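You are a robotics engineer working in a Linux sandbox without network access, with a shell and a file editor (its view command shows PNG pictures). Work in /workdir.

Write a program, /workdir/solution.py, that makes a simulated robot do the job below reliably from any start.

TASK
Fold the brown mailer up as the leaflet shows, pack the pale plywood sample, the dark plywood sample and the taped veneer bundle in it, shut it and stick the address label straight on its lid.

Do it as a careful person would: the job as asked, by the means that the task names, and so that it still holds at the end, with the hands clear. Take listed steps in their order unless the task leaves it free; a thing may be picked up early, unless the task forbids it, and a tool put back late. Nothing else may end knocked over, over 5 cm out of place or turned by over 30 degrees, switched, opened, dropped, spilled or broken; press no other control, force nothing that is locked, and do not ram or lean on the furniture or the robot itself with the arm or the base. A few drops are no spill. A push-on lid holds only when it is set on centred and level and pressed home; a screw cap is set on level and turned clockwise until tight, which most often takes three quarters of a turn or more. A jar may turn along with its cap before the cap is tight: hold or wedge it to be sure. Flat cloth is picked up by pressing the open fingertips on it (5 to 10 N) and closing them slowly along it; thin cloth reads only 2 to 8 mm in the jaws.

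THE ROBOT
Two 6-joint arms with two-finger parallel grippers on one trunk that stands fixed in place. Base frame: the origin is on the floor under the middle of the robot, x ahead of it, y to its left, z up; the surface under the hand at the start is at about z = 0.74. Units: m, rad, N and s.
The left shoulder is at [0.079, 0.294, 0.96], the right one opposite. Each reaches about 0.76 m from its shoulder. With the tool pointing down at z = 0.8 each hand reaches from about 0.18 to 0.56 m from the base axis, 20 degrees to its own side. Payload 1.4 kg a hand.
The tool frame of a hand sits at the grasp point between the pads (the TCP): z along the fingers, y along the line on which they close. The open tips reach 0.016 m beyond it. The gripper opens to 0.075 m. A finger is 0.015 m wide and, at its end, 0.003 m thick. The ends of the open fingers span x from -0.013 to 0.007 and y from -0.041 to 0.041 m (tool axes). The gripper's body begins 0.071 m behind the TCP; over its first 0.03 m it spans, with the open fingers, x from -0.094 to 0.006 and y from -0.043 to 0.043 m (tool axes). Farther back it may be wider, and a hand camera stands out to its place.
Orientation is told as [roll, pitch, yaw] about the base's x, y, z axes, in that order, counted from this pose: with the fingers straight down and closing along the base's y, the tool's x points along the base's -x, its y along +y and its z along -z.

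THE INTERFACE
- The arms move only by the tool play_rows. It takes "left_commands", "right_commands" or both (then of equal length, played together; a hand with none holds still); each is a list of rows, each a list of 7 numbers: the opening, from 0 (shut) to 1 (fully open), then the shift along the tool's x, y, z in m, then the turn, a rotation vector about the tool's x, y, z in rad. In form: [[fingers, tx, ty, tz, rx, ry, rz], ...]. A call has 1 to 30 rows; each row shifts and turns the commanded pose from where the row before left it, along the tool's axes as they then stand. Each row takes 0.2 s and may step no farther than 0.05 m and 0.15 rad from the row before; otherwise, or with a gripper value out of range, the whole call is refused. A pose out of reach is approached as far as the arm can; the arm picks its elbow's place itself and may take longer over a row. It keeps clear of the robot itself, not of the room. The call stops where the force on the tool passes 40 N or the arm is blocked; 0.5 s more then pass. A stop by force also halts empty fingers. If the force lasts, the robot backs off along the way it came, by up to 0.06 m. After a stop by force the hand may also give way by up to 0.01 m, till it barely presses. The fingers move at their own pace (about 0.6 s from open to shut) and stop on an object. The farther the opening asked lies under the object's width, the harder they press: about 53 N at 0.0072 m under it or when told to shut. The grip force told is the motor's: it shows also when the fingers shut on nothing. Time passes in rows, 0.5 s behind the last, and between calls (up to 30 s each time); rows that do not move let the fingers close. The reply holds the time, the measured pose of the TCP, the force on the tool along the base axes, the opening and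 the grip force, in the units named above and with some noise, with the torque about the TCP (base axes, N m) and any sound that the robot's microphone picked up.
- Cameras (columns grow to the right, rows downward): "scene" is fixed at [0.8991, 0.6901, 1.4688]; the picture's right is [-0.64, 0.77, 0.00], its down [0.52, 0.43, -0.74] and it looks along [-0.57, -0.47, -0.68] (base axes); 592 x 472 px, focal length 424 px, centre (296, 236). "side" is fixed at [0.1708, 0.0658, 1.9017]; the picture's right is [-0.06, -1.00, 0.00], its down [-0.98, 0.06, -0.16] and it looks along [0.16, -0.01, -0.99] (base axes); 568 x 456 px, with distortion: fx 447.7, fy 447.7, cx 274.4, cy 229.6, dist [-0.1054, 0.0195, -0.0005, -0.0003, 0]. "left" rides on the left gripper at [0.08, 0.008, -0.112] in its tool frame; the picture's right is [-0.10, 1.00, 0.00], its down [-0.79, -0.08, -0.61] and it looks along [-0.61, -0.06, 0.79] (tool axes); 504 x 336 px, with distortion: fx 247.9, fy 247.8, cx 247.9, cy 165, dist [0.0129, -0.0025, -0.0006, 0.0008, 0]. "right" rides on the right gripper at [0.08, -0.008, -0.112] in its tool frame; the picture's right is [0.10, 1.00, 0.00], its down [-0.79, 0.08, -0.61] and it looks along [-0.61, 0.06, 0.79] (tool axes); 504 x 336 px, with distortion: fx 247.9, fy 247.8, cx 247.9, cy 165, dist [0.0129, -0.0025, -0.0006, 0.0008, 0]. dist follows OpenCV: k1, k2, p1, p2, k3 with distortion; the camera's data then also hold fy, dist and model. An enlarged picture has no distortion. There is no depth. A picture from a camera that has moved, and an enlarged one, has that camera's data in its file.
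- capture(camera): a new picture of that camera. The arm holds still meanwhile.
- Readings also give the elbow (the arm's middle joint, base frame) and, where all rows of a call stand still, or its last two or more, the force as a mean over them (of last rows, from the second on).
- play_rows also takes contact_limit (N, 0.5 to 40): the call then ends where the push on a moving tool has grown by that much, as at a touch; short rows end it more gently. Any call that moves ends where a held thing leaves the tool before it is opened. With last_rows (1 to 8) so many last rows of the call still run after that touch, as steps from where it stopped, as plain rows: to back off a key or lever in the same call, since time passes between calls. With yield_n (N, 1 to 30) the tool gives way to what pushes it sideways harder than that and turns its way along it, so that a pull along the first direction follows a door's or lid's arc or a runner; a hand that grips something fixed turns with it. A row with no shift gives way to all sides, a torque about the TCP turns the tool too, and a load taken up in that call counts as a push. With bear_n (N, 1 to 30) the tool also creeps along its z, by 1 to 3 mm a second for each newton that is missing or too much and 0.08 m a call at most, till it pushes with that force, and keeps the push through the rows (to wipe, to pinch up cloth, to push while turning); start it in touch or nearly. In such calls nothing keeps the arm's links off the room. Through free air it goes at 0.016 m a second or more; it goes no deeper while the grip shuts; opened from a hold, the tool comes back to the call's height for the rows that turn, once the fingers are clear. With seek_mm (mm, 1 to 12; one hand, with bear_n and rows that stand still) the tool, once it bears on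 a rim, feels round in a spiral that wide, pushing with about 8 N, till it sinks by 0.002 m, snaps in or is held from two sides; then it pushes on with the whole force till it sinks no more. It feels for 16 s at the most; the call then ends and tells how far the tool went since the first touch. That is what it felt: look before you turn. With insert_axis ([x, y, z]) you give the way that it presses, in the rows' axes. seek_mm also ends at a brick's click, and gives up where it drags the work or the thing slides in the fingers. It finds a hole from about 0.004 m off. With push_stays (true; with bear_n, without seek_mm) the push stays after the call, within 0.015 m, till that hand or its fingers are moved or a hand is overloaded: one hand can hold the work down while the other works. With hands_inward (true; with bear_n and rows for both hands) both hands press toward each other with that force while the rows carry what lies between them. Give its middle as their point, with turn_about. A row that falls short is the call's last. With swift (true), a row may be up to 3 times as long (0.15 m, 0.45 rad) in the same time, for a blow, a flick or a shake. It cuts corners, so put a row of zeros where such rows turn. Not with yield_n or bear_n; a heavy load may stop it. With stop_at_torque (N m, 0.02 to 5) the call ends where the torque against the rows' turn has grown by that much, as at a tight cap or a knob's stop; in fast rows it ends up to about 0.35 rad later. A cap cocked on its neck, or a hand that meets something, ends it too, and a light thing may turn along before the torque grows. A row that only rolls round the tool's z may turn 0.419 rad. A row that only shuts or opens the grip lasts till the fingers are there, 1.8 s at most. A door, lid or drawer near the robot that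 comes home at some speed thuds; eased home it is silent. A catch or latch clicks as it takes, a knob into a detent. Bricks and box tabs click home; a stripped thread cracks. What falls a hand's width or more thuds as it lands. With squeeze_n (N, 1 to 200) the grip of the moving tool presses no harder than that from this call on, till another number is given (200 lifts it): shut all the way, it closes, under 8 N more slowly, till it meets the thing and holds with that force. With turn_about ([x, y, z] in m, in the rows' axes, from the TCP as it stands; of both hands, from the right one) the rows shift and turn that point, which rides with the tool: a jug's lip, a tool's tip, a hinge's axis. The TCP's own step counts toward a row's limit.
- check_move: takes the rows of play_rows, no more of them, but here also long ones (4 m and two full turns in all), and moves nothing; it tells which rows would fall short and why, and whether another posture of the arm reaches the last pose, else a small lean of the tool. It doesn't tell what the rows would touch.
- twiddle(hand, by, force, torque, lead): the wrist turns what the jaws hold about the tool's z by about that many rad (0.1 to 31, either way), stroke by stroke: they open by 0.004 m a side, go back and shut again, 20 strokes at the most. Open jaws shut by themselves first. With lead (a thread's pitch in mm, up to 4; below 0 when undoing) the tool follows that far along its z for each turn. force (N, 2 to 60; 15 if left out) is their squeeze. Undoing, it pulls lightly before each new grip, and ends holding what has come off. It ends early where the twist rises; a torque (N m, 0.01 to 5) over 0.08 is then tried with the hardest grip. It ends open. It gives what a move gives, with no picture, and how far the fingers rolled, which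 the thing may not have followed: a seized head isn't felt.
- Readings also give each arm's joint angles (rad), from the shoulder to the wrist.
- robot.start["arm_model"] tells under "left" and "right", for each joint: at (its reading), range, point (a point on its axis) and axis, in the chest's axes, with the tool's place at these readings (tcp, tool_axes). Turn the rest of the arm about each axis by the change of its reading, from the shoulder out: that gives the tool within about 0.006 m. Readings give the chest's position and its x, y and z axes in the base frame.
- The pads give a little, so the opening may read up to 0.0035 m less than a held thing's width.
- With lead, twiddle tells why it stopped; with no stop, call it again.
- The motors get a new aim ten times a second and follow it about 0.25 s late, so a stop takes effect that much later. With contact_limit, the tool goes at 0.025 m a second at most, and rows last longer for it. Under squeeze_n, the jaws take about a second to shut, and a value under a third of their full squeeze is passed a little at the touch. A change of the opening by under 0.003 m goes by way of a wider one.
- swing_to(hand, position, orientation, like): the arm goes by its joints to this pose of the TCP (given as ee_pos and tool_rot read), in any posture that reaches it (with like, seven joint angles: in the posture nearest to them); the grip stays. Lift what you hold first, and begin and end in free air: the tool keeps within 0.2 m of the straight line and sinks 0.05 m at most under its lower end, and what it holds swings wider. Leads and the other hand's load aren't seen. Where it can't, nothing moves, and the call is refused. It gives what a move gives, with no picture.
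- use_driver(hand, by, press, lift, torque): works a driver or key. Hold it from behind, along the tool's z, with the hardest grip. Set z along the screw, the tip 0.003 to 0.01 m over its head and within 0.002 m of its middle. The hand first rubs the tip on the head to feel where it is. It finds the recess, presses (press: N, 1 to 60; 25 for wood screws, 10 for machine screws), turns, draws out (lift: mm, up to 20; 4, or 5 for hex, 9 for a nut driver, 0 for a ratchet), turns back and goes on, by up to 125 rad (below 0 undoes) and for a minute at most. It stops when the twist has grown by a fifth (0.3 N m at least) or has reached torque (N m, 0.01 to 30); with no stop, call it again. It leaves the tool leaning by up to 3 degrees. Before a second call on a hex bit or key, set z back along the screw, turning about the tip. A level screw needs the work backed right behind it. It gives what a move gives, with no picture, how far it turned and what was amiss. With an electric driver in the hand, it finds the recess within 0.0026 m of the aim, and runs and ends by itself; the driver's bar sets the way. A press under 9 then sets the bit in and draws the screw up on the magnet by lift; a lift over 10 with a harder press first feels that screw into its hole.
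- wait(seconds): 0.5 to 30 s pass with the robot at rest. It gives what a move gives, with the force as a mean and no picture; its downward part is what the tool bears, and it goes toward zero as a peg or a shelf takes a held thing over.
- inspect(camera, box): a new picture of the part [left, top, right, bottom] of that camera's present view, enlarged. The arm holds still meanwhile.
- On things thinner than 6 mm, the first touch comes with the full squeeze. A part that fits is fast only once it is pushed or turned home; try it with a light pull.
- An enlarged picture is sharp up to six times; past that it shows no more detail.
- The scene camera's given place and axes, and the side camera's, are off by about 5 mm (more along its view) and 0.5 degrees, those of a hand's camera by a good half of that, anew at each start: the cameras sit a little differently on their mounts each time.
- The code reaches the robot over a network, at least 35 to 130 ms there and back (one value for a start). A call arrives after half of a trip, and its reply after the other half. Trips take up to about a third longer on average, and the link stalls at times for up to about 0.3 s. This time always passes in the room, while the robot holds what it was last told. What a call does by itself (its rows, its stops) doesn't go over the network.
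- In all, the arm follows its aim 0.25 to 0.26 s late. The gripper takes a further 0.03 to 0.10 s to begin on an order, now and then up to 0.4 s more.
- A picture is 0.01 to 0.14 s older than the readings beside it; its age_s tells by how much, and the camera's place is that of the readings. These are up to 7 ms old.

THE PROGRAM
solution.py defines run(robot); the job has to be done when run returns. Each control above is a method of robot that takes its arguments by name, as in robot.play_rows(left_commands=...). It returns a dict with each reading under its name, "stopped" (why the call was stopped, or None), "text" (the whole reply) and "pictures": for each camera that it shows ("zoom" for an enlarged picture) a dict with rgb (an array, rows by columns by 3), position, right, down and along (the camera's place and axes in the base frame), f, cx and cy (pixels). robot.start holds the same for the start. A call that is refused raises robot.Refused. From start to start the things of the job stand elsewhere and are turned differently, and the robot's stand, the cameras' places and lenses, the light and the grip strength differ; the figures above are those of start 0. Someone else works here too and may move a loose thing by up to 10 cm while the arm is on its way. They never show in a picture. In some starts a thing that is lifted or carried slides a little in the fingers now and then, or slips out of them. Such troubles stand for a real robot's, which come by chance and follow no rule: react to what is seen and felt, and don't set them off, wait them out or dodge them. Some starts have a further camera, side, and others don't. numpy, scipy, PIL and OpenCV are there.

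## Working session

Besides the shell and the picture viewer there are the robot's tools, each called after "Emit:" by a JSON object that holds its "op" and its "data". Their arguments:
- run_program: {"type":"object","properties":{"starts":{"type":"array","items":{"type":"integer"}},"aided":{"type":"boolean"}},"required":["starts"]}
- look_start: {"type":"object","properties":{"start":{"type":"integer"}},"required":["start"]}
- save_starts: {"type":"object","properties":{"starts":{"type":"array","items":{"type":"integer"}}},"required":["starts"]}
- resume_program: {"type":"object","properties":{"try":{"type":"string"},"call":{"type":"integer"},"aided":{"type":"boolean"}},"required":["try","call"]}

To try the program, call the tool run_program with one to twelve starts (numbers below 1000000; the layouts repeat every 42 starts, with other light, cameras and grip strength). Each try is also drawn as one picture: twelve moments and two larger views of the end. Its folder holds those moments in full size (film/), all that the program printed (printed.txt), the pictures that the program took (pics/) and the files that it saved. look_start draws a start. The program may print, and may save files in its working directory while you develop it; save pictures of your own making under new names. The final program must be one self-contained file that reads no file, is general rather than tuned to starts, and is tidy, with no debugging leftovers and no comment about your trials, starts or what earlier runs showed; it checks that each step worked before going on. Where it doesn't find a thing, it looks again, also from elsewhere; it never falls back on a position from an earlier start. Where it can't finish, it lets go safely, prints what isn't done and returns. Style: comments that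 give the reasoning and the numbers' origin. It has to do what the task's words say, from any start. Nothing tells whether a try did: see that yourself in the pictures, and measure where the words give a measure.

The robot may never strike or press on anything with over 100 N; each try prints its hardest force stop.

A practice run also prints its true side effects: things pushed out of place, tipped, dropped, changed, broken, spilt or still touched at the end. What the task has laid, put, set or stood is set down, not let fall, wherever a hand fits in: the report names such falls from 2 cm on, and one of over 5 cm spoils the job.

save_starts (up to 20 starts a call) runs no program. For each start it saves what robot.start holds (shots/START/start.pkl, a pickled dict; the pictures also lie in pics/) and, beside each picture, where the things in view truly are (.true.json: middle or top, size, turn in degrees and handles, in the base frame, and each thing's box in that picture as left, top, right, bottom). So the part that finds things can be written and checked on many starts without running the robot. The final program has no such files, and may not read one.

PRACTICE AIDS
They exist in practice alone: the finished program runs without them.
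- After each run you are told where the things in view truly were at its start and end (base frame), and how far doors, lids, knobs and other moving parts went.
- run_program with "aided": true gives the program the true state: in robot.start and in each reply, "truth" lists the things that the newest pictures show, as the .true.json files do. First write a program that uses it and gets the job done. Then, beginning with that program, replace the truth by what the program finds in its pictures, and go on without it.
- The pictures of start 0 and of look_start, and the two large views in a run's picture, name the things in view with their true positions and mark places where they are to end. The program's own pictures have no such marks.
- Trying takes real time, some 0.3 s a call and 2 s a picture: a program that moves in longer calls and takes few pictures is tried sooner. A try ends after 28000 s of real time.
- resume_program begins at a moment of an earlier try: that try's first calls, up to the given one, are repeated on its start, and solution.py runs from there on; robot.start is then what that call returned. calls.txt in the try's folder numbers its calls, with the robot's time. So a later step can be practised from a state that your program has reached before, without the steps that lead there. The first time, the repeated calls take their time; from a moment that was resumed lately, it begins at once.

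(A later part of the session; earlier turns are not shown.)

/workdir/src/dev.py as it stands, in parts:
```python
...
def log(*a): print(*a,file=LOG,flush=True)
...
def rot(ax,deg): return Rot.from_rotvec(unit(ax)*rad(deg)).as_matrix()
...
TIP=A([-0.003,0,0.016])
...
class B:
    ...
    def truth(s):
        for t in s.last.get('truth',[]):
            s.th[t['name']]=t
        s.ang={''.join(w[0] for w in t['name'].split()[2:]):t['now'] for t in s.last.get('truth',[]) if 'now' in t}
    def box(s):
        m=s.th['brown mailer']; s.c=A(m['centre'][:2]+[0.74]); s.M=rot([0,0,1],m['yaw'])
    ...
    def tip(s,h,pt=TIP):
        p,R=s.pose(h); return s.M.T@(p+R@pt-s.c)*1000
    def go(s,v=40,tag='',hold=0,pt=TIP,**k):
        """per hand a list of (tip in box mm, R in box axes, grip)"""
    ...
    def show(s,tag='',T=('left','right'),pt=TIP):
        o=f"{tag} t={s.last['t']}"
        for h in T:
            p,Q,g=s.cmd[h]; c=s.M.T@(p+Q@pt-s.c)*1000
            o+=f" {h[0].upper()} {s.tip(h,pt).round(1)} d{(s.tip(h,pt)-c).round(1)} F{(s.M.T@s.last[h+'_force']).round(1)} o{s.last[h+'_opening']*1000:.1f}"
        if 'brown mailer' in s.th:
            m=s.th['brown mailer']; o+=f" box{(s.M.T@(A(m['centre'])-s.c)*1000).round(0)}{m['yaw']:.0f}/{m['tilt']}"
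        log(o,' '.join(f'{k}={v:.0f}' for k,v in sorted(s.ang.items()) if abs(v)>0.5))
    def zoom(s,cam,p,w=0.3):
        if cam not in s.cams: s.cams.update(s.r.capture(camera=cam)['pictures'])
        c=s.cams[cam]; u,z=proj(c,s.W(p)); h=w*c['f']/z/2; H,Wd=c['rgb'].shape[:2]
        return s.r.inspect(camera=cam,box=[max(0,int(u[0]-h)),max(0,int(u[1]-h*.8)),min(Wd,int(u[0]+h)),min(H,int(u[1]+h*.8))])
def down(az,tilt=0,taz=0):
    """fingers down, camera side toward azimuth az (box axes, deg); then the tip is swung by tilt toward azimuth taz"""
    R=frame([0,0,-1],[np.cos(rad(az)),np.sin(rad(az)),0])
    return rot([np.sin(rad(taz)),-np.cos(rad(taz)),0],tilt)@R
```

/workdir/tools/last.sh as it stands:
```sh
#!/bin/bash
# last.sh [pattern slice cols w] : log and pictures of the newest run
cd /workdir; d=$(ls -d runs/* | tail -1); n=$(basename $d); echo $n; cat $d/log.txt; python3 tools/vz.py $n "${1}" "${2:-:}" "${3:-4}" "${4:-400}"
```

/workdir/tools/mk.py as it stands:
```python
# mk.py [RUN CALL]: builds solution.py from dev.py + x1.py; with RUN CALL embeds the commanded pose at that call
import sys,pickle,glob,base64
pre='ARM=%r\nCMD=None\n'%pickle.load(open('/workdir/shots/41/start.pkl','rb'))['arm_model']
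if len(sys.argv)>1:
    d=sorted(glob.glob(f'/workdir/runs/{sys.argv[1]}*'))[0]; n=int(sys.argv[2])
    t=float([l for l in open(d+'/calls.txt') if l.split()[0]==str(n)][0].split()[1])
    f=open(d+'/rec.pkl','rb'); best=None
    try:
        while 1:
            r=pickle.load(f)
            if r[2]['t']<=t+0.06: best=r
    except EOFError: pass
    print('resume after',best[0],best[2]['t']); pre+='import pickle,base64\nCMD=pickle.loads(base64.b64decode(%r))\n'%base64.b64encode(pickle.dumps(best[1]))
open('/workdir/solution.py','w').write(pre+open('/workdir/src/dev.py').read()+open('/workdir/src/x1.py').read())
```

```bash
cd /workdir; tools/last.sh right : 3 500 | cut -c1-230
```

```text
022_start41
above t=77.7 L [-78.2   3.3  20. ] d[-3.2 -1.7  0. ] F[-1.9 -3.1  1.5] o75.0 R [  85.1 -147.    57. ] d[ 0.1 -2.   7. ] F[-0.6  1.6 -0.8] o0.0 box[0. 0. 2.]-89/0 fw=8
touch t=79.3 L [-80.2   0.3   8.1] d[ 9.2 14.5 25.5] F[-1.6  1.2  9.7] o74.9 R [  85.6 -136.4   18.3] d[ 0.6 -1.4 10.3] F[-0.6 -0.9  0.8] o0.0 box[0. 0. 1.]-89/0 fw=8
hold t=81.1 L [-83.7  -3.5   3.6] d[46.2 65.2 60. ] F[-0.6  1.6 22.3] o75.1 box[0. 0. 1.]-89/0 fw=8
under t=82.9 R [  85.7 -107.2   20.3] d[ 0.7 -1.2 11.3] F[ 0.4 -1.3  1.3] o0.0 box[0. 0. 1.]-89/0 fw=8
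a25 t=85.0 R [ 75.8 -89.7  41.5] d[ 1.7 -6.6  3.1] F[-0.8  0.2 -1.6] o0.0 box[0. 0. 1.]-89/0 fw=8
a35 t=86.2 R [ 75. -83.  51.] d[ 0.9 -5.2  3.7] F[ 0.5  0.4 -0.5] o0.0 box[0. 0. 1.]-89/0 fw=8
a45 t=87.2 R [ 76.  -76.9  59.6] d[ 1.6 -4.9  4.8] F[-0.6  0.3 -1.6] o0.0 box[0. 0. 1.]-89/0 fw=8
a55 t=88.2 R [ 77.4 -70.3  64.4] d[ 2.2 -4.5  3.7] F[-0.7 -0.3 -1.5] o0.0 box[0. 0. 1.]-89/0 fw=8
top70 t=90.5 R [ 79.6 -61.3  69.7] d[ 2.7 -5.   3.7] F[-0.4 -0.7 -1.5] o0.0 box[0. 0. 1.]-89/0 fw=8
back t=92.9 R [  84.  -104.9   29.4] d[-1.  -0.5 11. ] F[-0.6 -0.1  0.7] o0.0 box[0. 0. 1.]-89/0 fw=8
top90 t=96.9 R [ 80.4 -46.4  75.8] d[ 0.6 -2.1 10.2] F[ 1.1 -1.4  0.7] o0.0 box[0. 0. 1.]-89/0 fw=8
back t=99.1 R [  84.7 -101.6   35. ] d[-0.3 -0.3 10.1] F[1.3 0.3 2.2] o0.0 box[0. 0. 1.]-89/0 fw=8
top110 t=103.3 R [ 83.8 -37.   67.8] d[ 0.5 -2.3 10.9] F[ 0.6 -0.8  0.3] o0.0 box[0. 0. 1.]-89/0 fw=8
back t=106.2 R [ 84.5 -96.5  42.3] d[-0.5  0.6 11.4] F[0.6 0.3 2. ] o0.0 box[0. 0. 1.]-89/0 fw=8
top130 t=110.4 R [ 88.2 -31.6  51.1] d[ 1.4 -2.5  9.9] F[ 1.5 -1.9  0.5] o0.0 box[0. 0. 1.]-89/0 fw=8
back t=113.3 R [ 85.7 -92.7  43.4] d[ 0.7 -0.6  7.3] F[-0.4  1.1  0.6] o0.0 box[0. 0. 1.]-89/0 fw=8
top150 t=117.2 R [ 92.  -30.5  30.5] d[ 1.8 -2.4  9.8] F[-0.2 -1.   0.8] o0.0 box[0. 0. 1.]-89/0 fw=8
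back t=120.1 R [ 87.3 -87.6  45.7] d[ 2.3 -1.4  5.3] F[-1.7  1.6 -0.3] o0.0 box[0. 0. 1.]-89/0 fw=8
top170 t=123.9 R [ 94.  -33.7   9.1] d[ 0.8 -1.9 10.8] F[-0.4 -1.5  0.6] o0.0 box[0. 0. 1.]-89/0 fw=8
back t=127.1 R [ 86.5 -81.2  49.6] d[ 1.5 -1.4  5.7] F[-0.6  1.7 -0.6] o0.0 box[0. 0. 1.]-89/0 fw=8
 t=147.7 box[0. 0. 1.]-89/0 fw=8
3
```

```bash
cd /workdir
cat > src/x1.py <<'E'
def run(robot):
    b=B(robot); b.box(); x=60
    def RR(t): return rot([1,0,0],-t)@down(0,12,180)
    b.go(right=([x,-91,100],RR(-3),1),left=([-250,-80,200],down(240),0),tag='above')
    yc=-88
    for i in range(4):
        b.box()
        b.go(right=([x,yc,25],RR(-3),1),tag='above')
        b.go(right=([x,yc,3],RR(-3),1,[0,0,-3]),v=8,tag='touch'); z=b.tip('right')[2]
        b.go(right=([x,yc,z],RR(-3),1,[0,0,-26]),v=20,tag='press')
        b.go(right=([x,yc,z],RR(-3),0.6,[0,0,-26]),hold=1,squeeze_n=13,tag='close')
        o=b.last['right_opening']; pA=TIP+A([0,-o/2-0.0015,0]); a=b.tip('right',pA); log('A',a,b.last['right_grasp_force'])
        b.go(right=(a,RR(1),0.6,[0,0,-26]),pt=pA,v=20,tag='shift')
        b.go(right=[(a,RR(t),0.6,[0,0,-24]) for t in (8,16,24,32)],pt=pA,v=25,squeeze_n=20,tag='tilt'); log(b.last['right_grasp_force'])
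        b.go(right=(a,RR(32),0.6,[0,0,-3]),pt=pA,v=25,tag='unload')
        b.go(right=(a+[0,5,10],RR(28),1),pt=pA,hold=1,squeeze_n=200,tag='open')
        b.go(right=([x,-95,70],RR(0),1),v=15,tag='off')
        if b.ang['fw']>15: break
    x=85; b.box()
    Rl=down(200,25,20)
    b.go(right=([x,-150,50],RR(-35),0),left=([-75,5,20],Rl,1),squeeze_n=200,tag='above')
    b.go(left=([-75,5,3],Rl,1,[0,0,-6]),right=([x,-140,5],RR(-35),0),v=10,tag='touch'); z=b.tip('left')[2]
    b.go(left=([-75,5,z],Rl,1,[0,0,-22]),v=15,tag='hold')
    b.box()
    def arc(a,r=46,off=4): c,s_=np.cos(rad(a)),np.sin(rad(a)); return [x,-61.5-r*c-off*s_,1.5+r*s_-off*c]
    def F(a): return 4*A([0,np.sin(rad(a)),np.cos(rad(a))])
    b.go(right=([x,-106,5],RR(-35),0,[0,2,0]),v=5,tag='under')
    for a in (15,25,35,45,55): b.go(right=(arc(a),RR(-35),0,F(a)),v=5,tag=f'a{a}')
    if b.ang['fw']<35: return
    for top in (70,90,110,130,150,170):
        b.go(right=[(arc(a),RR(-35),0,F(a)) for a in np.linspace(top-30,top,4)],v=6,tag=f'top{top}')
        if top>120: robot.capture(camera='right')
        b.go(right=[(arc(a),RR(-35),0) for a in np.linspace(top,top*0.45-5,6)],v=10,tag=f'back')
    for i in range(1): b.last=robot.wait(seconds=20); b.truth(); b.show('',())
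E
python3 tools/mk.py
```

```text
(no output)
```

Emit:
{"op": "run_program", "data": {"starts": [41], "aided": true}}

```text
start 41: the program ran to its end; ended at 109 s after 44 calls; force stops 0; side effects: sample box is still touched; picture: runs/023_start41/film.png
truly, at the start (base frame, m): brown mailer middle [0.462, -0.021, 0.741], turned -88.0 degrees; pale plywood sample middle [0.571, 0.234, 0.749], turned 124.0 degrees; brown mailer inside top [0.466, -0.02, 0.743], turned -88.0 degrees; dark plywood sample middle [0.401, 0.331, 0.749], turned 1.0 degrees; taped veneer bundle middle [0.371, -0.337, 0.749], turned 48.0 degrees; address label middle [0.66, -0.33, 0.815], turned -74.0 degrees; brown mailer left front ear middle [0.367, 0.104, 0.741], turned to -0.0 degrees (shut 90.0, open 0.0); brown mailer front wall middle [0.369, -0.023, 0.741], turned to 0.0 degrees (shut 90.0, open 0.0); brown mailer left outer wall middle [0.458, 0.114, 0.741], turned to 0.0 degrees (shut 90.0, open 0.0); brown mailer left wall top middle [0.457, 0.149, 0.741], turned to 0.0 degrees (shut 90.0, open 0.0); brown mailer left inner wall middle [0.456, 0.184, 0.741], turned to 0.0 degrees (shut 90.0, open 0.0); brown mailer right front ear middle [0.374, -0.15, 0.741], turned to -0.0 degrees (shut 90.0, open 0.0); brown mailer left back ear middle [0.55, 0.109, 0.741], turned to 0.0 degrees (shut 90.0, open 0.0); brown mailer right outer wall middle [0.466, -0.155, 0.741], turned to 0.0 degrees (shut 90.0, open 0.0); brown mailer right wall top middle [0.467, -0.19, 0.741], turned to 0.0 degrees (shut 90.0, open 0.0); brown mailer right inner wall middle [0.468, -0.225, 0.741], turned to 0.0 degrees (shut 90.0, open 0.0)
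truly, at the end (base frame, m): brown mailer middle [0.475, -0.012, 0.741], turned -79.0 degrees; pale plywood sample middle [0.571, 0.234, 0.749], turned 124.0 degrees; brown mailer inside top [0.479, -0.012, 0.743], turned -79.0 degrees; dark plywood sample middle [0.401, 0.331, 0.749], turned 1.0 degrees; taped veneer bundle middle [0.371, -0.337, 0.749], turned 48.0 degrees; address label middle [0.66, -0.33, 0.815], turned -74.0 degrees; brown mailer left outer wall middle [0.448, 0.12, 0.742], turned to 0.1 degrees (shut 90.0, open 0.0); brown mailer right front ear middle [0.412, -0.155, 0.753], turned to -1.5 degrees (shut 90.0, open 0.0); brown mailer left wall top middle [0.442, 0.154, 0.742], turned to -0.0 degrees (shut 90.0, open 0.0); brown mailer front wall middle [0.387, -0.03, 0.755], turned to 24.7 degrees (shut 90.0, open 0.0); brown mailer left front ear middle [0.363, 0.095, 0.754], turned to -0.0 degrees (shut 90.0, open 0.0); brown mailer left back ear middle [0.54, 0.13, 0.742], turned to 0.2 degrees (shut 90.0, open 0.0); brown mailer left inner wall middle [0.435, 0.188, 0.742], turned to -0.0 degrees (shut 90.0, open 0.0); brown mailer back wall middle [0.566, 0.006, 0.742], turned to -0.0 degrees (shut 90.0, open 0.0); brown mailer right outer wall middle [0.501, -0.145, 0.742], turned to 0.3 degrees (shut 90.0, open 0.0); brown mailer right wall top middle [0.508, -0.179, 0.742], turned to -0.0 degrees (shut 90.0, open 0.0)
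truly, parts that move: brown mailer left front ear turns from 90 (shut) to 0 (open) degrees: -0 at the start, -0 to -0 on the way, -0 at the end; brown mailer front wall turns from 90 (shut) to 0 (open) degrees: 0 at the start, 0 to 54.1 on the way, 24.7 at the end; brown mailer left outer wall turns from 90 (shut) to 0 (open) degrees: 0 at the start, 0 to 0.3 on the way, 0.1 at the end; brown mailer left wall top turns from 90 (shut) to 0 (open) degrees: 0 at the start, 0 to 0 on the way, -0 at the end; brown mailer left inner wall turns from 90 (shut) to 0 (open) degrees: 0 at the start, 0 to 0 on the way, -0 at the end; brown mailer right front ear turns from 90 (shut) to 0 (open) degrees: -0 at the start, -1.5 to -0 on the way, -1.5 at the end; brown mailer left back ear turns from 90 (shut) to 0 (open) degrees: 0 at the start, 0 to 0.3 on the way, 0.2 at the end; brown mailer right outer wall turns from 90 (shut) to 0 (open) degrees: 0 at the start, 0 to 0.6 on the way, 0.3 at the end
```

```bash
cd /workdir; tools/last.sh right : 3 500 | cut -c1-230
```

```text
023_start41
above t=3.0 L [-248.5  -81.3  198. ] d[ 1.5 -1.3 -2. ] F[-0.  -0.6 -0.4] o0.0 R [ 61.  -89.1 104.2] d[1.  1.9 4.2] F[-0.  -0.8 -0.2] o75.2 box[0. 0. 1.]-88/0 
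above t=4.0 R [ 57.7 -85.1  30.7] d[-2.3  2.9  5.7] F[-0.4 -0.4  0.7] o75.2 box[0. 0. 1.]-88/0 
touch t=5.3 R [ 62.5 -92.7   4.2] d[-1.4  2.1  7.7] F[ 1.5 -2.3  2.9] o75.1 box[0. 0. 2.]-88/0 
press t=6.7 R [ 64.  -96.9   0.3] d[-32.2  52.4  44.9] F[-1.5 -1.5 24.2] o75.1 box[0. 0. 1.]-88/0 
close t=12.5 R [ 64.  -95.6   0.5] d[-32.2  53.6  45.2] F[-1.5 -1.8 24.3] o67.2 box[-0. -2.  2.]-89/0 
A [ 63.68  -60.55    1.742] 13.4
shift t=13.5 R [ 65.1 -63.4   0.4] d[-37.4  75.2  53.7] F[-1.7 -0.  25. ] o67.1 box[-0. -2.  2.]-89/0 fw=2
tilt t=15.9 R [ 65.1 -55.5  -4.8] d[ -2.9 -11.4  65.6] F[-0.5  0.2 20.4] o49.5 box[-0. -2.  2.]-89/0 fw=9 row=1
0.0
unload t=17.1 R [ 65.  -55.2  -1.4] d[0.9 2.9 6. ] F[-1.3  3.1  3.8] o44.7 box[-0. -2.  2.]-89/0 fw=9 row=1
open t=18.6 R [ 64.7 -59.    7.3] d[ 1.  -3.4 -4.4] F[-1.6  2.7  0.5] o74.4 box[-0. -1.  2.]-89/0 fw=9
off t=20.0 R [ 59.7 -94.9  66.3] d[-0.3  0.1 -3.7] F[-1.9  3.5 -0.8] o74.4 box[-0. -1.  2.]-89/0 fw=9
above t=20.9 R [ 57.6 -84.6  31.1] d[-2.4  3.4  6.1] F[ 0.6 -0.2  1.3] o74.4 box[0. 0. 2.]-89/0 fw=9
touch t=22.3 R [ 61.2 -90.2   4.5] d[-2.9  4.5  8. ] F[ 0.8 -2.3  2.8] o74.4 box[0. 0. 2.]-89/0 fw=9
press t=23.7 R [ 64.2 -94.3   0.2] d[-33.4  54.1  44.4] F[-0.3  0.8 22.9] o74.4 box[0. 0. 2.]-89/0 fw=9
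close t=29.4 R [ 64.3 -94.5   0.1] d[-33.2  53.9  44.2] F[-1.4 -0.1 24.4] o68.2 box[-0. -2.  2.]-89/0 fw=9
A [ 64.114 -58.902   1.205] 9.5
shift t=30.4 R [ 65.  -60.8   0.1] d[-39.4  75.7  54. ] F[-2.7 -1.6 26.1] o68.2 box[-0. -2.  2.]-89/0 fw=11
tilt t=32.7 R [ 64.7 -57.   -2.1] d[ -4.3 -13.9  68.4] F[-1.6  0.2 23.5] o59.1 box[-0. -2.  2.]-89/0 fw=43
10.8
unload t=34.0 R [ 64.7 -60.    3.7] d[ 0.2 -3.4 11.7] F[ 0.1 -4.2  4.2] o55.1 box[-0. -2.  1.]-89/0 fw=45
open t=34.9 R [ 64.8 -61.5   7.1] d[ 0.7 -7.6 -4.1] F[-1.8  1.9 -0.3] o74.6 box[ 1. -1.  2.]-89/0 fw=19
off t=36.3 R [ 60.  -94.6  66.9] d[-0.   0.4 -3.1] F[-2.4  1.3 -1.3] o74.7 box[ 1. -1.  2.]-89/0 fw=19
above t=38.3 L [-77.8   3.9  22.3] d[-2.8 -1.1  2.3] F[-1.7 -2.3  0.9] o75.1 R [  85.7 -150.1   47.9] d[ 0.7 -0.1 -2.1] F[-1.3  1.2 -0.5] o0.0 box[0. 0. 2.]-89/0 fw=19
touch t=39.9 L [-80.3   0.1   8.3] d[ 8.7 14.7 26.9] F[-1.1 -1.6  9.6] o75.1 R [  86.1 -140.6    5.6] d[ 1.1 -0.6  0.6] F[ 0.7 -1.   1.2] o0.0 box[0. 0. 1.]-89/0 fw=19
hold t=41.8 L [-84.   -4.1   3.5] d[44.7 66.3 63.7] F[-0.3  3.7 21.1] o74.6 box[0. 0. 1.]-89/0 fw=19
under t=44.4 R [  86.6 -112.     5.5] d[  5.1 -16.4  -7.4] F[ 0.1 -9.6  8.6] o0.0 box[-1.  1.  1.]-88/0 fw=18
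a15 t=45.8 R [  86.9 -109.3    8.4] d[ 11.7 -22.  -20.2] F[ 0.1 -3.7 -2.3] o0.0 box[-1.  1.  1.]-88/0 fw=21
a25 t=46.9 R [  87.3 -103.9   17.8] d[ 12.6 -21.1 -20.8] F[ 0.1 -2.  -2.2] o0.0 box[-2.  2.  1.]-87/0 fw=30
a35 t=48.1 R [  87.3 -100.1   23.8] d[ 12.6 -22.5 -23.7] F[-0.8 -1.6 -3.7] o0.0 box[-2.  2.  1.]-87/0 fw=36
a45 t=49.1 R [ 87.2 -95.4  29.4] d[ 12.2 -23.6 -25.5] F[-0.2 -1.2 -4.7] o0.0 box[-2.  2.  2.]-87/0 fw=42
a55 t=50.0 R [ 87.5 -91.8  32.8] d[ 11.9 -26.1 -28. ] F[-0.8 -4.1 -3.5] o0.0 box[-2.  2.  2.]-87/0 fw=46
top70 t=52.4 R [ 88.7 -82.8  37.4] d[ 11.6 -26.6 -28.6] F[-0.5 -2.6 -5.1] o0.0 box[-3.  5.  2.]-85/0 fw=52
back t=54.8 R [  85.8 -105.7   18.3] d[ 0.8 -1.2 -0.2] F[0.3 0.9 1.8] o0.0 box[-3.  5.  1.]-85/0 fw=25
top90 t=58.8 R [ 90.8 -68.8  44.2] d[ 11.  -24.6 -21.3] F[ 0.5 -4.2 -3. ] o0.0 box[-7. 12.  2.]-81/0 fw=54
back t=61.0 R [ 83.8 -98.8  27.4] d[-1.2  2.5  2.4] F[1.4 0.4 1. ] o0.0 box[-7. 12.  1.]-81/0 fw=26
top110 t=65.2 R [ 82.4 -34.7  58.4] d[-0.5  0.   1.7] F[ 0.4 -1.3 -0.8] o0.0 box[-10.  15.   1.]-79/0 fw=26
back t=68.2 R [ 83.2 -94.   33.7] d[-1.8  3.2  2.9] F[ 0.3 -0.2  1.2] o0.0 box[-10.  15.   1.]-79/0 fw=26
top130 t=72.1 R [ 84.9 -28.3  43. ] d[-1.4  0.8  2.1] F[ 0.6 -2.3  1.5] o0.0 box[-10.  15.   1.]-79/0 fw=26
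back t=75.0 R [ 84.5 -90.4  34.8] d[-0.5  1.6 -1.3] F[0.2 0.8 1.3] o0.0 box[-10.  15.   1.]-79/0 fw=26
top150 t=79.0 R [ 89.8 -29.1  21.2] d[ 0.2 -1.   0.9] F[-1.3 -0.9  0.8] o0.0 box[-10.  15.   1.]-79/0 fw=26
back t=81.8 R [ 85.4 -86.1  36.8] d[ 0.4  0.2 -3.7] F[0.2 2.2 0.3] o0.0 box[-10.  15.   1.]-79/0 fw=26
top170 t=85.6 R [ 88.4 -25.7   7.4] d[-4.1  6.2  9.6] F[ 0.7 -2.1  4. ] o0.0 box[-10.  15.   1.]-79/0 fw=25 rfe=-2
back t=88.8 R [ 85.6 -79.3  37.9] d[ 0.6  0.6 -5.9] F[-1.5  2.1 -1.8] o0.0 box[-10.  15.   1.]-79/0 fw=25 rfe=-2
 t=109.4 box[-10.  15.   1.]-79/0 fw=25 rfe=-2
3
```

```bash
cd /workdir; cat > src/x1.py <<'E'
def run(robot):
    b=B(robot); b.box(); x=60
    def RR(t,be=12): return rot([1,0,0],-t)@down(0,be,180)
    b.go(right=([x,-91,100],RR(-3),1),left=([-250,-80,200],down(240),0),tag='above')
    yc=-88
    for i in range(4):
        b.box()
        b.go(right=([x,yc,25],RR(-3),1),tag='above')
        b.go(right=([x,yc,3],RR(-3),1,[0,0,-3]),v=8,tag='touch'); z=b.tip('right')[2]
        b.go(right=([x,yc,z],RR(-3),1,[0,0,-22]),v=20,tag='press')
        b.go(right=([x,yc,z],RR(-3),0.6,[0,0,-22]),hold=1,squeeze_n=12,tag='close')
        o=b.last['right_opening']; pA=TIP+A([0,-o/2-0.0015,0]); a=b.tip('right',pA); log('A',a,b.last['right_grasp_force'])
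        th=24 if i==0 else 34
        b.go(right=[(a,RR(t),0.6,[0,0,-22]) for t in np.linspace(0,th,4)],pt=pA,v=25,tag='tilt'); log(b.last['right_grasp_force'])
        b.go(right=[(a,RR(th),0.6,[0,0,-3]),(a+[0,5,10],RR(th),1),([x,-60,60],RR(0),1)],pt=pA,v=25,tag='off')
        if b.ang['fw']>15: break
    b.box(); f0=b.ang['fw']; be=25
    def wall(a,r,off=0): c,s_=np.cos(rad(a)),np.sin(rad(a)); return A([x,-61.5-r*c-off*s_,1.5+r*s_-off*c])
    pB=TIP+A([0,0.015,0])
    b.go(right=([x,-140,45],RR(-35,be),0.4),pt=pB,squeeze_n=200,tag='above')
    b.go(right=([x,-113,5],RR(-35,be),0.4),pt=pB,v=8,tag='under')
    robot.capture(camera='right')
    b.go(right=(wall(f0+8,40),RR(-35,be),0.2),v=8,tag='fork')
    b.go(right=(wall(45,40),RR(-35,be),0.0),v=8,hold=1,tag='fork'); log(b.last['right_grasp_force'])
    b.go(right=(wall(55,40),RR(-35,be),0.0),v=8,hold=1,tag='fork'); log(b.last['right_grasp_force'])
    robot.capture(camera='right'); b.zoom('scene',[0,0,0],0.5)
    if b.last['right_opening']>0.008: return
    a0=55
    for top in (70,90,110,130):
        b.go(right=[(wall(a,40),RR(a-90,be),0,[0,0,-6]) for a in np.linspace(a0,top,4)],v=10,tag=f'top{top}'); log(b.last['right_wrist_torque'])
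        a0=top*0.66-10
        b.go(right=[(wall(a,40),RR(max(a,55)-90,be),0 if a>a0+15 else 0.6) for a in np.linspace(top,a0,5)],v=10,hold=2,tag=f'back')
        a0=max(a0,55)
        b.go(right=(wall(a0,40),RR(a0-90,be),0.0),v=8,hold=2,tag='fork')
E
python3 tools/mk.py
```

```text
(no output)
```

Emit:
{"op": "run_program", "data": {"starts": [41], "aided": true}}

```text
start 41: the program crashed; ended at 91 s after 43 calls; force stops 0; side effects: none; picture: runs/024_start41/film.png
truly, at the start (base frame, m): brown mailer middle [0.462, -0.021, 0.741], turned -88.0 degrees; pale plywood sample middle [0.571, 0.234, 0.749], turned 124.0 degrees; brown mailer inside top [0.466, -0.02, 0.743], turned -88.0 degrees; dark plywood sample middle [0.401, 0.331, 0.749], turned 1.0 degrees; taped veneer bundle middle [0.371, -0.337, 0.749], turned 48.0 degrees; address label middle [0.66, -0.33, 0.815], turned -74.0 degrees; brown mailer left front ear middle [0.367, 0.104, 0.741], turned to -0.0 degrees (shut 90.0, open 0.0); brown mailer front wall middle [0.369, -0.023, 0.741], turned to 0.0 degrees (shut 90.0, open 0.0); brown mailer left outer wall middle [0.458, 0.114, 0.741], turned to 0.0 degrees (shut 90.0, open 0.0); brown mailer left wall top middle [0.457, 0.149, 0.741], turned to 0.0 degrees (shut 90.0, open 0.0); brown mailer left inner wall middle [0.456, 0.184, 0.741], turned to 0.0 degrees (shut 90.0, open 0.0); brown mailer right front ear middle [0.374, -0.15, 0.741], turned to -0.0 degrees (shut 90.0, open 0.0); brown mailer left back ear middle [0.55, 0.109, 0.741], turned to 0.0 degrees (shut 90.0, open 0.0); brown mailer right outer wall middle [0.466, -0.155, 0.741], turned to 0.0 degrees (shut 90.0, open 0.0); brown mailer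 right wall top middle [0.467, -0.19, 0.741], turned to 0.0 degrees (shut 90.0, open 0.0); brown mailer right inner wall middle [0.468, -0.225, 0.741], turned to 0.0 degrees (shut 90.0, open 0.0)
truly, at the end (base frame, m): brown mailer middle [0.464, -0.016, 0.742], turned -90.0 degrees; pale plywood sample middle [0.571, 0.234, 0.749], turned 124.0 degrees; brown mailer inside top [0.468, -0.016, 0.743], turned -90.0 degrees; dark plywood sample middle [0.401, 0.331, 0.749], turned 1.0 degrees; taped veneer bundle middle [0.371, -0.337, 0.749], turned 48.0 degrees; address label middle [0.66, -0.33, 0.815], turned -74.0 degrees; brown mailer right front ear middle [0.373, -0.144, 0.742], turned to 0.1 degrees (shut 90.0, open 0.0); brown mailer right outer wall middle [0.465, -0.151, 0.742], turned to 0.0 degrees (shut 90.0, open 0.0); brown mailer right wall top middle [0.465, -0.186, 0.742], turned to 0.0 degrees (shut 90.0, open 0.0); brown mailer front wall middle [0.371, -0.017, 0.742], turned to -0.0 degrees (shut 90.0, open 0.0); brown mailer right inner wall middle [0.466, -0.22, 0.742], turned to -0.0 degrees (shut 90.0, open 0.0); brown mailer right back ear middle [0.557, -0.143, 0.742], turned to 0.0 degrees (shut 90.0, open 0.0); brown mailer back wall middle [0.557, -0.015, 0.741], turned to 0.0 degrees (shut 90.0, open 0.0); brown mailer left front ear middle [0.372, 0.111, 0.742], turned to 0.0 degrees (shut 90.0, open 0.0); brown mailer left outer wall middle [0.463, 0.119, 0.742], turned to 0.0 degrees (shut 90.0, open 0.0); brown mailer right lid wing middle [0.65, -0.13, 0.742], turned to 0.0 degrees (shut 90.0, open 0.0)
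truly, parts that move: brown mailer left front ear turns from 90 (shut) to 0 (open) degrees: -0 at the start, -0 to -0 on the way, 0 at the end; brown mailer front wall turns from 90 (shut) to 0 (open) degrees: 0 at the start, 0 to 0.9 on the way, -0 at the end; brown mailer left outer wall turns from 90 (shut) to 0 (open) degrees: 0 at the start, 0 to 0.1 on the way, 0 at the end; brown mailer left wall top turns from 90 (shut) to 0 (open) degrees: 0 at the start, 0 to 0 on the way, 0 at the end; brown mailer left inner wall turns from 90 (shut) to 0 (open) degrees: 0 at the start, 0 to 0 on the way, 0 at the end; brown mailer right front ear turns from 90 (shut) to 0 (open) degrees: -0 at the start, -0 to 0.1 on the way, 0.1 at the end; brown mailer left back ear turns from 90 (shut) to 0 (open) degrees: 0 at the start, 0 to 0 on the way, 0 at the end; brown mailer right outer wall turns from 90 (shut) to 0 (open) degrees: 0 at the start, 0 to 0.1 on the way, 0 at the end
Traceback (most recent call last):
  File "solution.py", line 147, in run
    b.go(right=[(wall(a,40),RR(a-90,be),0,[0,0,-6]) for a in np.linspace(a0,top,4)],v=10,tag=f'top{top}'); log(b.last['right_wrist_torque'])
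    ~~~~^^^^^^^^^^^^^^^^^^^^^^^^^^^^^^^^^^^^^^^^^^^^^^^^^^^^^^^^^^^^^^^^^^^^^^^^^^^^^^^^^^^^^^^^^^^^^^^^^
  File "solution.py", line 100, in go
    if any('reach' in l for l in extra): raise RuntimeError('short')
                                         ^^^^^^^^^^^^^^^^^^^^^^^^^^^
RuntimeError: short
```

```bash
cd /workdir; tools/last.sh '' : 3 500 | cut -c1-230
```

```text
024_start41
above t=3.2 L [-248.5  -81.   197.8] d[ 1.5 -1.  -2.2] F[-0.3 -0.4 -0.3] o0.0 R [ 60.2 -88.7 105. ] d[0.2 2.3 5. ] F[-0.6  0.4  0.4] o75.2 box[0. 0. 1.]-88/0 
above t=4.1 R [ 58.  -84.9  30.8] d[-2.   3.1  5.8] F[-0.4 -0.2  0.8] o75.2 box[0. 0. 1.]-88/0 
touch t=5.5 R [ 63.  -92.3   4.1] d[-0.9  2.5  7.6] F[-0.9 -1.2  5. ] o75.1 box[0. 0. 2.]-88/0 
press t=6.9 R [ 63.3 -94.6   1.5] d[-27.   44.8  39.9] F[-1.3 -1.  20.2] o75.1 box[0. 0. 1.]-88/0 
close t=12.7 R [ 63.7 -94.    1.5] d[-26.6  45.4  39.8] F[-0.4 -0.6 19.7] o67.7 box[-0. -2.  2.]-89/0 
A [ 63.529 -58.699   2.844] 9.2
tilt t=14.7 R [ 64.7 -48.4  -2.6] d[-8.9 14.8 51.3] F[-2.   1.5 19.2] o47.2 box[-0. -3.  2.]-89/0 
0.0
off t=16.4 R [ 60.  -59.9  57.2] d[ 0.   0.1 -2.8] F[-0.8  1.5 -0.4] o74.9 box[-0. -3.  2.]-89/0 
above t=17.2 R [ 58.  -83.8  30.7] d[-2.   4.2  5.7] F[-1.6  1.   0.2] o74.9 box[0. 0. 2.]-89/0 
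touch t=18.6 R [ 61.6 -90.4   4.2] d[-2.5  4.2  7.6] F[-0.4 -0.1  4. ] o74.8 box[0. 0. 2.]-89/0 
press t=20.0 R [ 61.4 -92.6   1.8] d[-30.1  45.8  39.6] F[-0.9  1.5 21.3] o74.9 box[0. 0. 1.]-89/0 
close t=25.7 R [ 63.1 -92.3   1.7] d[-28.5  46.2  39.5] F[-0.4  0.8 21.2] o68.9 box[-0. -1.  2.]-89/0 
A [ 62.767 -56.354   3.102] 7.4
tilt t=27.7 R [ 64.7 -43.9  -5.9] d[-0.9 -6.7 60. ] F[ 0.9 -0.6 19.5] o44.5 box[-0. -2.  2.]-89/0 fw=1
0.1
off t=30.1 R [ 60.2 -59.6  56.5] d[ 0.2  0.4 -3.5] F[-0.6  1.2 -1.6] o75.1 box[-0. -2.  1.]-89/0 fw=1
above t=31.0 R [ 57.7 -84.7  31.2] d[-2.3  3.3  6.2] F[-0.6  0.8  1. ] o75.1 box[0. 0. 1.]-89/0 fw=1
touch t=32.4 R [ 61.8 -91.9   4.6] d[-2.3  2.7  8. ] F[ 0.1 -1.2  3.4] o75.0 box[0. 0. 2.]-89/0 fw=1
press t=33.7 R [ 62.8 -93.2   1.7] d[-28.8  45.   38.7] F[-1.2 -1.3 21. ] o74.8 box[0. 0. 2.]-89/0 fw=1
close t=39.5 R [ 63.3 -93.4   1.7] d[-28.3  44.8  38.7] F[-0.5  0.3 20.3] o67.8 box[-0. -2.  2.]-89/0 fw=1
A [ 62.935 -58.019   3.057] 7.9
tilt t=41.5 R [ 64.8 -46.5  -5.4] d[-0.9 -8.  59.9] F[ 0.7 -2.3 19.4] o45.6 box[-0. -2.  2.]-89/0 
0.0
off t=44.0 R [ 60.3 -59.4  57. ] d[ 0.3  0.6 -3. ] F[-0.8  1.4 -1.6] o74.8 box[ 1. -2.  2.]-89/0 
above t=44.7 R [ 58.2 -84.3  30.5] d[-1.8  3.7  5.5] F[-2.   2.   0.5] o74.8 box[0. 0. 2.]-89/0 
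touch t=46.1 R [ 61.8 -91.3   4.3] d[-2.3  3.3  7.6] F[-0.3 -0.7  3.2] o74.7 box[0. 0. 2.]-89/0 
press t=47.5 R [ 63.3 -93.1   1.5] d[-28.3  44.9  38.4] F[ 0.1 -1.1 21.2] o74.7 box[0. 0. 1.]-89/0 
close t=53.3 R [ 63.7 -92.7   1.5] d[-27.8  45.3  38.3] F[-0.2 -1.5 21.6] o69.7 box[-0. -2.  2.]-89/0 
A [ 63.576 -56.371   2.851] 9.7
tilt t=55.4 R [ 64.8 -44.3  -5.7] d[-1.6 -7.2 59.2] F[ 0.4 -0.3 18.8] o45.1 box[-0. -3.  2.]-89/0 
0.1
off t=57.7 R [ 59.9 -60.3  57.3] d[-0.1 -0.3 -2.7] F[-0.7  3.1 -0.6] o74.7 box[-0. -3.  2.]-89/0 
above t=59.3 R [  59.8 -140.4   43.3] d[-0.2 -0.4 -1.7] F[-0.8  1.4 -0.2] o30.4 box[0. 0. 2.]-89/0 
under t=61.3 R [  58.3 -111.3   11.2] d[-1.7  1.7  6.2] F[ 1.6 -2.   2.1] o30.1 box[-3.  7.  2.]-89/0 
fork t=62.6 R [ 56.2 -96.9  15.7] d[-3.8  4.2  8.5] F[ 1.  -1.5  1.9] o15.4 box[-6. 12.  2.]-90/0 
fork t=64.2 R [ 61.7 -91.9  26.9] d[ 1.7 -2.2 -2.9] F[ 0.1 -1.2 -1.9] o0.0 box[-6. 12.  2.]-90/0 
41.0
fork t=65.2 R [ 61.4 -87.4  31. ] d[ 1.4 -3.  -3.2] F[-0.9 -0.1 -1.5] o0.0 box[-6. 12.  2.]-90/0 
40.6
top70 t=67.5 R [  76.2 -100.5   20.5] d[-0.5  0.3  2.8] F[ 1.2 -0.7  0.5] o0.0 box[-6. 12.  2.]-90/0 
[-0.02, -0.05, 0.01]
back t=70.3 R [ 58.3 -91.9  27.9] d[-1.7  1.9  2.8] F[-0.6  0.6  0.9] o44.6 box[-6. 12.  2.]-90/0 
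fork t=71.7 R [ 60.9 -88.5  29.2] d[ 0.9 -4.1 -5.1] F[-1.  -0.2 -0.8] o0.0 box[-6. 12.  2.]-90/0 
top90 t=74.5 R [ 71.2 -75.8  29.2] d[-0.2 -0.4  3.2] F[ 1.1 -3.6 -0.1] o0.0 box[-6. 12.  2.]-90/0 
[-0.04, 0.0, -0.04]
back t=77.4 R [ 58.  -85.3  36.7] d[-2.   2.2  4.8] F[0.2 0.4 1.1] o44.9 box[-6. 12.  2.]-90/0 
fork t=78.6 R [ 60.1 -86.3  35.2] d[ 0.1 -1.8  0.9] F[-0.  -0.9  0.1] o0.0 box[-6. 12.  2.]-90/0 
top110 t=82.1 R [ 66.4 -46.8  25.1] d[-0.5  0.7  3.2] F[ 1.2 -4.3  1. ] o0.0 box[-6. 12.  2.]-90/0 
[-0.07, -0.04, -0.02]
back t=85.0 R [ 60.6 -80.2  34.3] d[ 0.6 -0.3 -2.7] F[-1.2  1.8 -1.8] o45.0 box[-6. 12.  2.]-90/0 
fork t=86.6 R [ 60.2 -80.7  34.3] d[ 0.2 -0.8 -2.7] F[-0.2  0.7 -0.2] o0.5 box[-6. 12.  2.]-90/0 
   !! ['right hand out of reach, approached as far as the arm can: row 15 (row 15: joint 4 at its end (1 is at the shoulder); short by 0.007 m and 0.105 rad)']
3
```

```bash
cd /workdir; python3 - <<'E'
s=open('src/x1.py').read()
s=s.replace("""        b.go(right=[(a,RR(t),0.6,[0,0,-22]) for t in np.linspace(0,th,4)],pt=pA,v=25,tag='tilt'); log(b.last['right_grasp_force'])
""","""        b.go(right=(a,RR(1),0.6,[0,0,-22]),pt=pA,v=6,tag='shift')
        b.go(right=[(a,RR(t),0.6,[0,0,-22]) for t in np.linspace(4,th,4)],pt=pA,v=6,tag='tilt'); log(b.last['right_grasp_force'])
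""").replace("th=24 if i==0 else 34","th=24 if b.ang['fw']<4 else 34").replace("be=12","be=15")
s=s.replace("    b.box(); f0=b.ang['fw']; be=25","    else: return\n    b.box(); f0=b.ang['fw']; be=35")
s=s.replace("for top in (70,90,110,130):","for top in (70,90,110,120,130):").replace("if b.last['right_opening']>0.008","if b.last['right_opening']>0.008 or b.ang['fw']<30")
open('src/x1.py','w').write(s)
E
python3 tools/mk.py
```

```text
(no output)
```

Emit:
{"op": "run_program", "data": {"starts": [41], "aided": true}}

```text
start 41: the program crashed; ended at 77 s after 36 calls; force stops 0; side effects: sample box front is still touched; sample box right front ear is still touched; picture: runs/025_start41/film.png
truly, at the start (base frame, m): brown mailer middle [0.462, -0.021, 0.741], turned -88.0 degrees; pale plywood sample middle [0.571, 0.234, 0.749], turned 124.0 degrees; brown mailer inside top [0.466, -0.02, 0.743], turned -88.0 degrees; dark plywood sample middle [0.401, 0.331, 0.749], turned 1.0 degrees; taped veneer bundle middle [0.371, -0.337, 0.749], turned 48.0 degrees; address label middle [0.66, -0.33, 0.815], turned -74.0 degrees; brown mailer left front ear middle [0.367, 0.104, 0.741], turned to -0.0 degrees (shut 90.0, open 0.0); brown mailer front wall middle [0.369, -0.023, 0.741], turned to 0.0 degrees (shut 90.0, open 0.0); brown mailer left outer wall middle [0.458, 0.114, 0.741], turned to 0.0 degrees (shut 90.0, open 0.0); brown mailer left wall top middle [0.457, 0.149, 0.741], turned to 0.0 degrees (shut 90.0, open 0.0); brown mailer left inner wall middle [0.456, 0.184, 0.741], turned to 0.0 degrees (shut 90.0, open 0.0); brown mailer right front ear middle [0.374, -0.15, 0.741], turned to -0.0 degrees (shut 90.0, open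 0.0); brown mailer left back ear middle [0.55, 0.109, 0.741], turned to 0.0 degrees (shut 90.0, open 0.0); brown mailer right outer wall middle [0.466, -0.155, 0.741], turned to 0.0 degrees (shut 90.0, open 0.0); brown mailer right wall top middle [0.467, -0.19, 0.741], turned to 0.0 degrees (shut 90.0, open 0.0); brown mailer right inner wall middle [0.468, -0.225, 0.741], turned to 0.0 degrees (shut 90.0, open 0.0)
truly, at the end (base frame, m): brown mailer middle [0.475, 0.012, 0.741], turned -91.0 degrees; pale plywood sample middle [0.584, 0.242, 0.749], turned 120.0 degrees; brown mailer inside top [0.479, 0.012, 0.743], turned -91.0 degrees; dark plywood sample middle [0.401, 0.331, 0.749], turned 1.0 degrees; taped veneer bundle middle [0.371, -0.337, 0.749], turned 48.0 degrees; address label middle [0.66, -0.33, 0.815], turned -74.0 degrees; brown mailer right front ear middle [0.429, -0.115, 0.766], turned to -1.3 degrees (shut 90.0, open 0.0); brown mailer right outer wall middle [0.472, -0.123, 0.742], turned to 0.2 degrees (shut 90.0, open 0.0); brown mailer right wall top middle [0.472, -0.158, 0.742], turned to -0.1 degrees (shut 90.0, open 0.0); brown mailer right inner wall middle [0.471, -0.192, 0.742], turned to -0.1 degrees (shut 90.0, open 0.0); brown mailer front wall middle [0.432, 0.012, 0.767], turned to 126.6 degrees (shut 90.0, open 0.0); brown mailer right back ear middle [0.564, -0.117, 0.742], turned to 0.6 degrees (shut 90.0, open 0.0); brown mailer back wall middle [0.568, 0.01, 0.742], turned to -0.0 degrees (shut 90.0, open 0.0); brown mailer left front ear middle [0.433, 0.14, 0.766], turned to -0.0 degrees (shut 90.0, open 0.0); brown mailer right lid wing middle [0.658, -0.106, 0.742], turned to 0.5 degrees (shut 90.0, open 0.0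); brown mailer left inner wall middle [0.478, 0.216, 0.742], turned to 0.0 degrees (shut 90.0, open 0.0)
truly, parts that move: brown mailer left front ear turns from 90 (shut) to 0 (open) degrees: -0 at the start, -0 to -0 on the way, -0 at the end; brown mailer front wall turns from 90 (shut) to 0 (open) degrees: 0 at the start, 0 to 126.6 on the way, 126.6 at the end; brown mailer left outer wall turns from 90 (shut) to 0 (open) degrees: 0 at the start, 0 to 0.5 on the way, 0.5 at the end; brown mailer left wall top turns from 90 (shut) to 0 (open) degrees: 0 at the start, 0 to 0.1 on the way, 0 at the end; brown mailer left inner wall turns from 90 (shut) to 0 (open) degrees: 0 at the start, 0 to 0.1 on the way, 0 at the end; brown mailer right front ear turns from 90 (shut) to 0 (open) degrees: -0 at the start, -1.3 to 1.5 on the way, -1.3 at the end; brown mailer left back ear turns from 90 (shut) to 0 (open) degrees: 0 at the start, 0 to 0 on the way, 0 at the end; brown mailer right outer wall turns from 90 (shut) to 0 (open) degrees: 0 at the start, 0 to 0.4 on the way, 0.2 at the end
Traceback (most recent call last):
  File "solution.py", line 149, in run
    b.go(right=[(wall(a,40),RR(a-90,be),0,[0,0,-6]) for a in np.linspace(a0,top,4)],v=10,tag=f'top{top}'); log(b.last['right_wrist_torque'])
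    ~~~~^^^^^^^^^^^^^^^^^^^^^^^^^^^^^^^^^^^^^^^^^^^^^^^^^^^^^^^^^^^^^^^^^^^^^^^^^^^^^^^^^^^^^^^^^^^^^^^^^
  File "solution.py", line 100, in go
    if any('reach' in l for l in extra): raise RuntimeError('short')
                                         ^^^^^^^^^^^^^^^^^^^^^^^^^^^
RuntimeError: short
```

```bash
cd /workdir; tools/last.sh '' : 3 500 | cut -c1-230 | grep -v -e '^above' -e '^touch' -e '^press'
```

```text
025_start41
close t=12.6 R [ 64.  -94.3   2. ] d[-30.6  48.1  40. ] F[-0.4 -1.1 20.8] o66.8 box[-0. -2.  2.]-88/0 
A [ 63.871 -59.409   3.327] 10.8
shift t=14.0 R [ 64.9 -61.6   2.3] d[-35.8  66.5  47.6] F[-1.5 -0.7 19.6] o66.7 box[-0. -2.  2.]-88/0 fw=3
tilt t=17.4 R [ 64.9 -56.4   1.3] d[-13.4   9.2  53.9] F[-0.6 -2.9 20.4] o64.3 box[-0. -2.  1.]-88/0 fw=27
8.6
off t=19.3 R [ 60.4 -59.6  57.1] d[ 0.4  0.4 -2.9] F[-1.8  2.1 -1.1] o74.6 box[0. 1. 2.]-88/0 fw=7
close t=28.6 R [ 63.  -92.9   2.1] d[-31.6  49.6  40. ] F[-0.6 -0.2 21.1] o68.2 box[-0. -1.  2.]-88/0 fw=7
A [ 62.705 -57.296   3.509] 10.1
shift t=30.0 R [ 63.7 -59.    2.6] d[-36.1  67.7  48.7] F[-0.8 -1.4 21.7] o68.1 box[-0. -1.  2.]-88/0 fw=9
tilt t=34.0 R [ 64.6 -55.9  -1.8] d[ -4.9 -16.2  63.9] F[-0.8 -2.2 20. ] o59.1 box[-1.  1.  2.]-88/0 fw=40
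12.3
off t=36.5 R [ 60.1 -60.6  56.7] d[ 0.1 -0.6 -3.3] F[-0.9  3.5  0.1] o74.8 box[-1.  1.  2.]-88/0 fw=16
under t=40.2 R [  61.9 -118.2    9.2] d[ 1.9 -5.2  4.2] F[ 4.6 -9.1 13.7] o29.8 box[0. 0. 2.]-88/0 fw=16
   STOP stopped in row 1 (right hand): the held thing left the tool; the commanded pose is now the measured one
   !! ['stopped in row 1 (right hand): the held thing left the tool; the commanded pose is now the measured one']
fork t=41.5 R [ 57.9 -96.4  23. ] d[0. 0. 0.] F[ 0.6 -0.3  0. ] o18.5 box[-2. 12.  2.]-89/0 fw=19
fork t=42.7 R [ 51.5 -74.8  47.1] d[-8.5 15.  17.3] F[-0.4 -0.9 -0.9] o2.5 box[-6. 24.  2.]-90/0 fw=49
53.4
fork t=43.7 R [ 51.5 -73.   47.3] d[-8.5 11.5 13.1] F[ 0.3 -2.4  0.5] o2.5 box[-6. 24.  1.]-90/0 fw=51
52.6
top70 t=46.0 R [ 53.3 -63.1  51.7] d[-23.5  39.2  37. ] F[ 0.4 -2.3  7.5] o2.5 box[-5. 24.  1.]-90/0 fw=65
[0.28, -0.39, -0.11]
back t=49.0 R [ 60.  -92.2  27.2] d[0.  1.6 2.1] F[0.4 0.5 2.1] o44.9 box[-4. 28.  2.]-89/0 fw=32
fork t=50.3 R [ 54.3 -70.9  50.1] d[-5.7 13.6 15.8] F[-1.2 -0.2  1.8] o2.6 box[-11.  29.   2.]-90/0 fw=50
top90 t=53.1 R [ 55.1 -40.5  58.2] d[-17.9  36.1  34.8] F[ 1.7 -2.9 11.4] o2.5 box[-12.  31.   1.]-90/0 fw=84
[0.27, -0.27, -0.02]
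back t=56.1 R [ 59.6 -84.9  34.4] d[-0.4  2.7  2.5] F[1.2 0.6 1.8] o44.6 box[-11.  33.   2.]-90/0 fw=42
fork t=57.2 R [ 55.5 -70.1  50.4] d[-4.5 14.3 16.1] F[ 0.8 -1.   3.5] o2.1 box[-15.  33.   2.]-91/0 fw=51
top110 t=60.6 R [ 57.2 -18.1  56.7] d[-12.4  31.3  36.9] F[ 2.2 -0.7 10. ] o2.1 box[-18.  36.   1.]-90/0 fw=103
[0.14, -0.22, -0.06]
back t=63.8 R [ 61.1 -80.8  33.4] d[ 1.1 -0.9 -3.6] F[ 0.6  1.3 -0.4] o45.4 box[-17.  35.   2.]-90/0 fw=46
fork t=65.2 R [ 54.6 -64.   51.4] d[-5.4 15.9 14.3] F[0.1 0.7 2.1] o2.7 box[-23.  29.   2.]-92/1 fw=60 rfe=1
top120 t=68.6 R [ 59.8 -20.8  45.2] d[-8.3 17.  31.6] F[ 3.5 -1.2  7.9] o2.7 box[-23.  26.   1.]-92/0 fw=116 rfe=2
[0.23, -0.04, -0.22]
back t=71.8 R [ 60.9 -76.9  34.5] d[ 0.9 -1.1 -4.4] F[-2.   1.8 -1.6] o44.6 box[-26.  16.   2.]-90/0 fw=60 rbe=1 rfe=1
fork t=73.2 R [ 57.6 -68.3  42.7] d[-2.4  7.4  3.8] F[-0.2  2.3 -0.2] o2.5 box[-29.  10.   3.]-91/1 bw=1 fw=69 rbe=1 rfe=1
   !! ['right hand out of reach, approached as far as the arm can: row 14 (row 14: joint 4 at its end (1 is at the shoulder); short by 0.005 m and 0.087 rad)']
3
```

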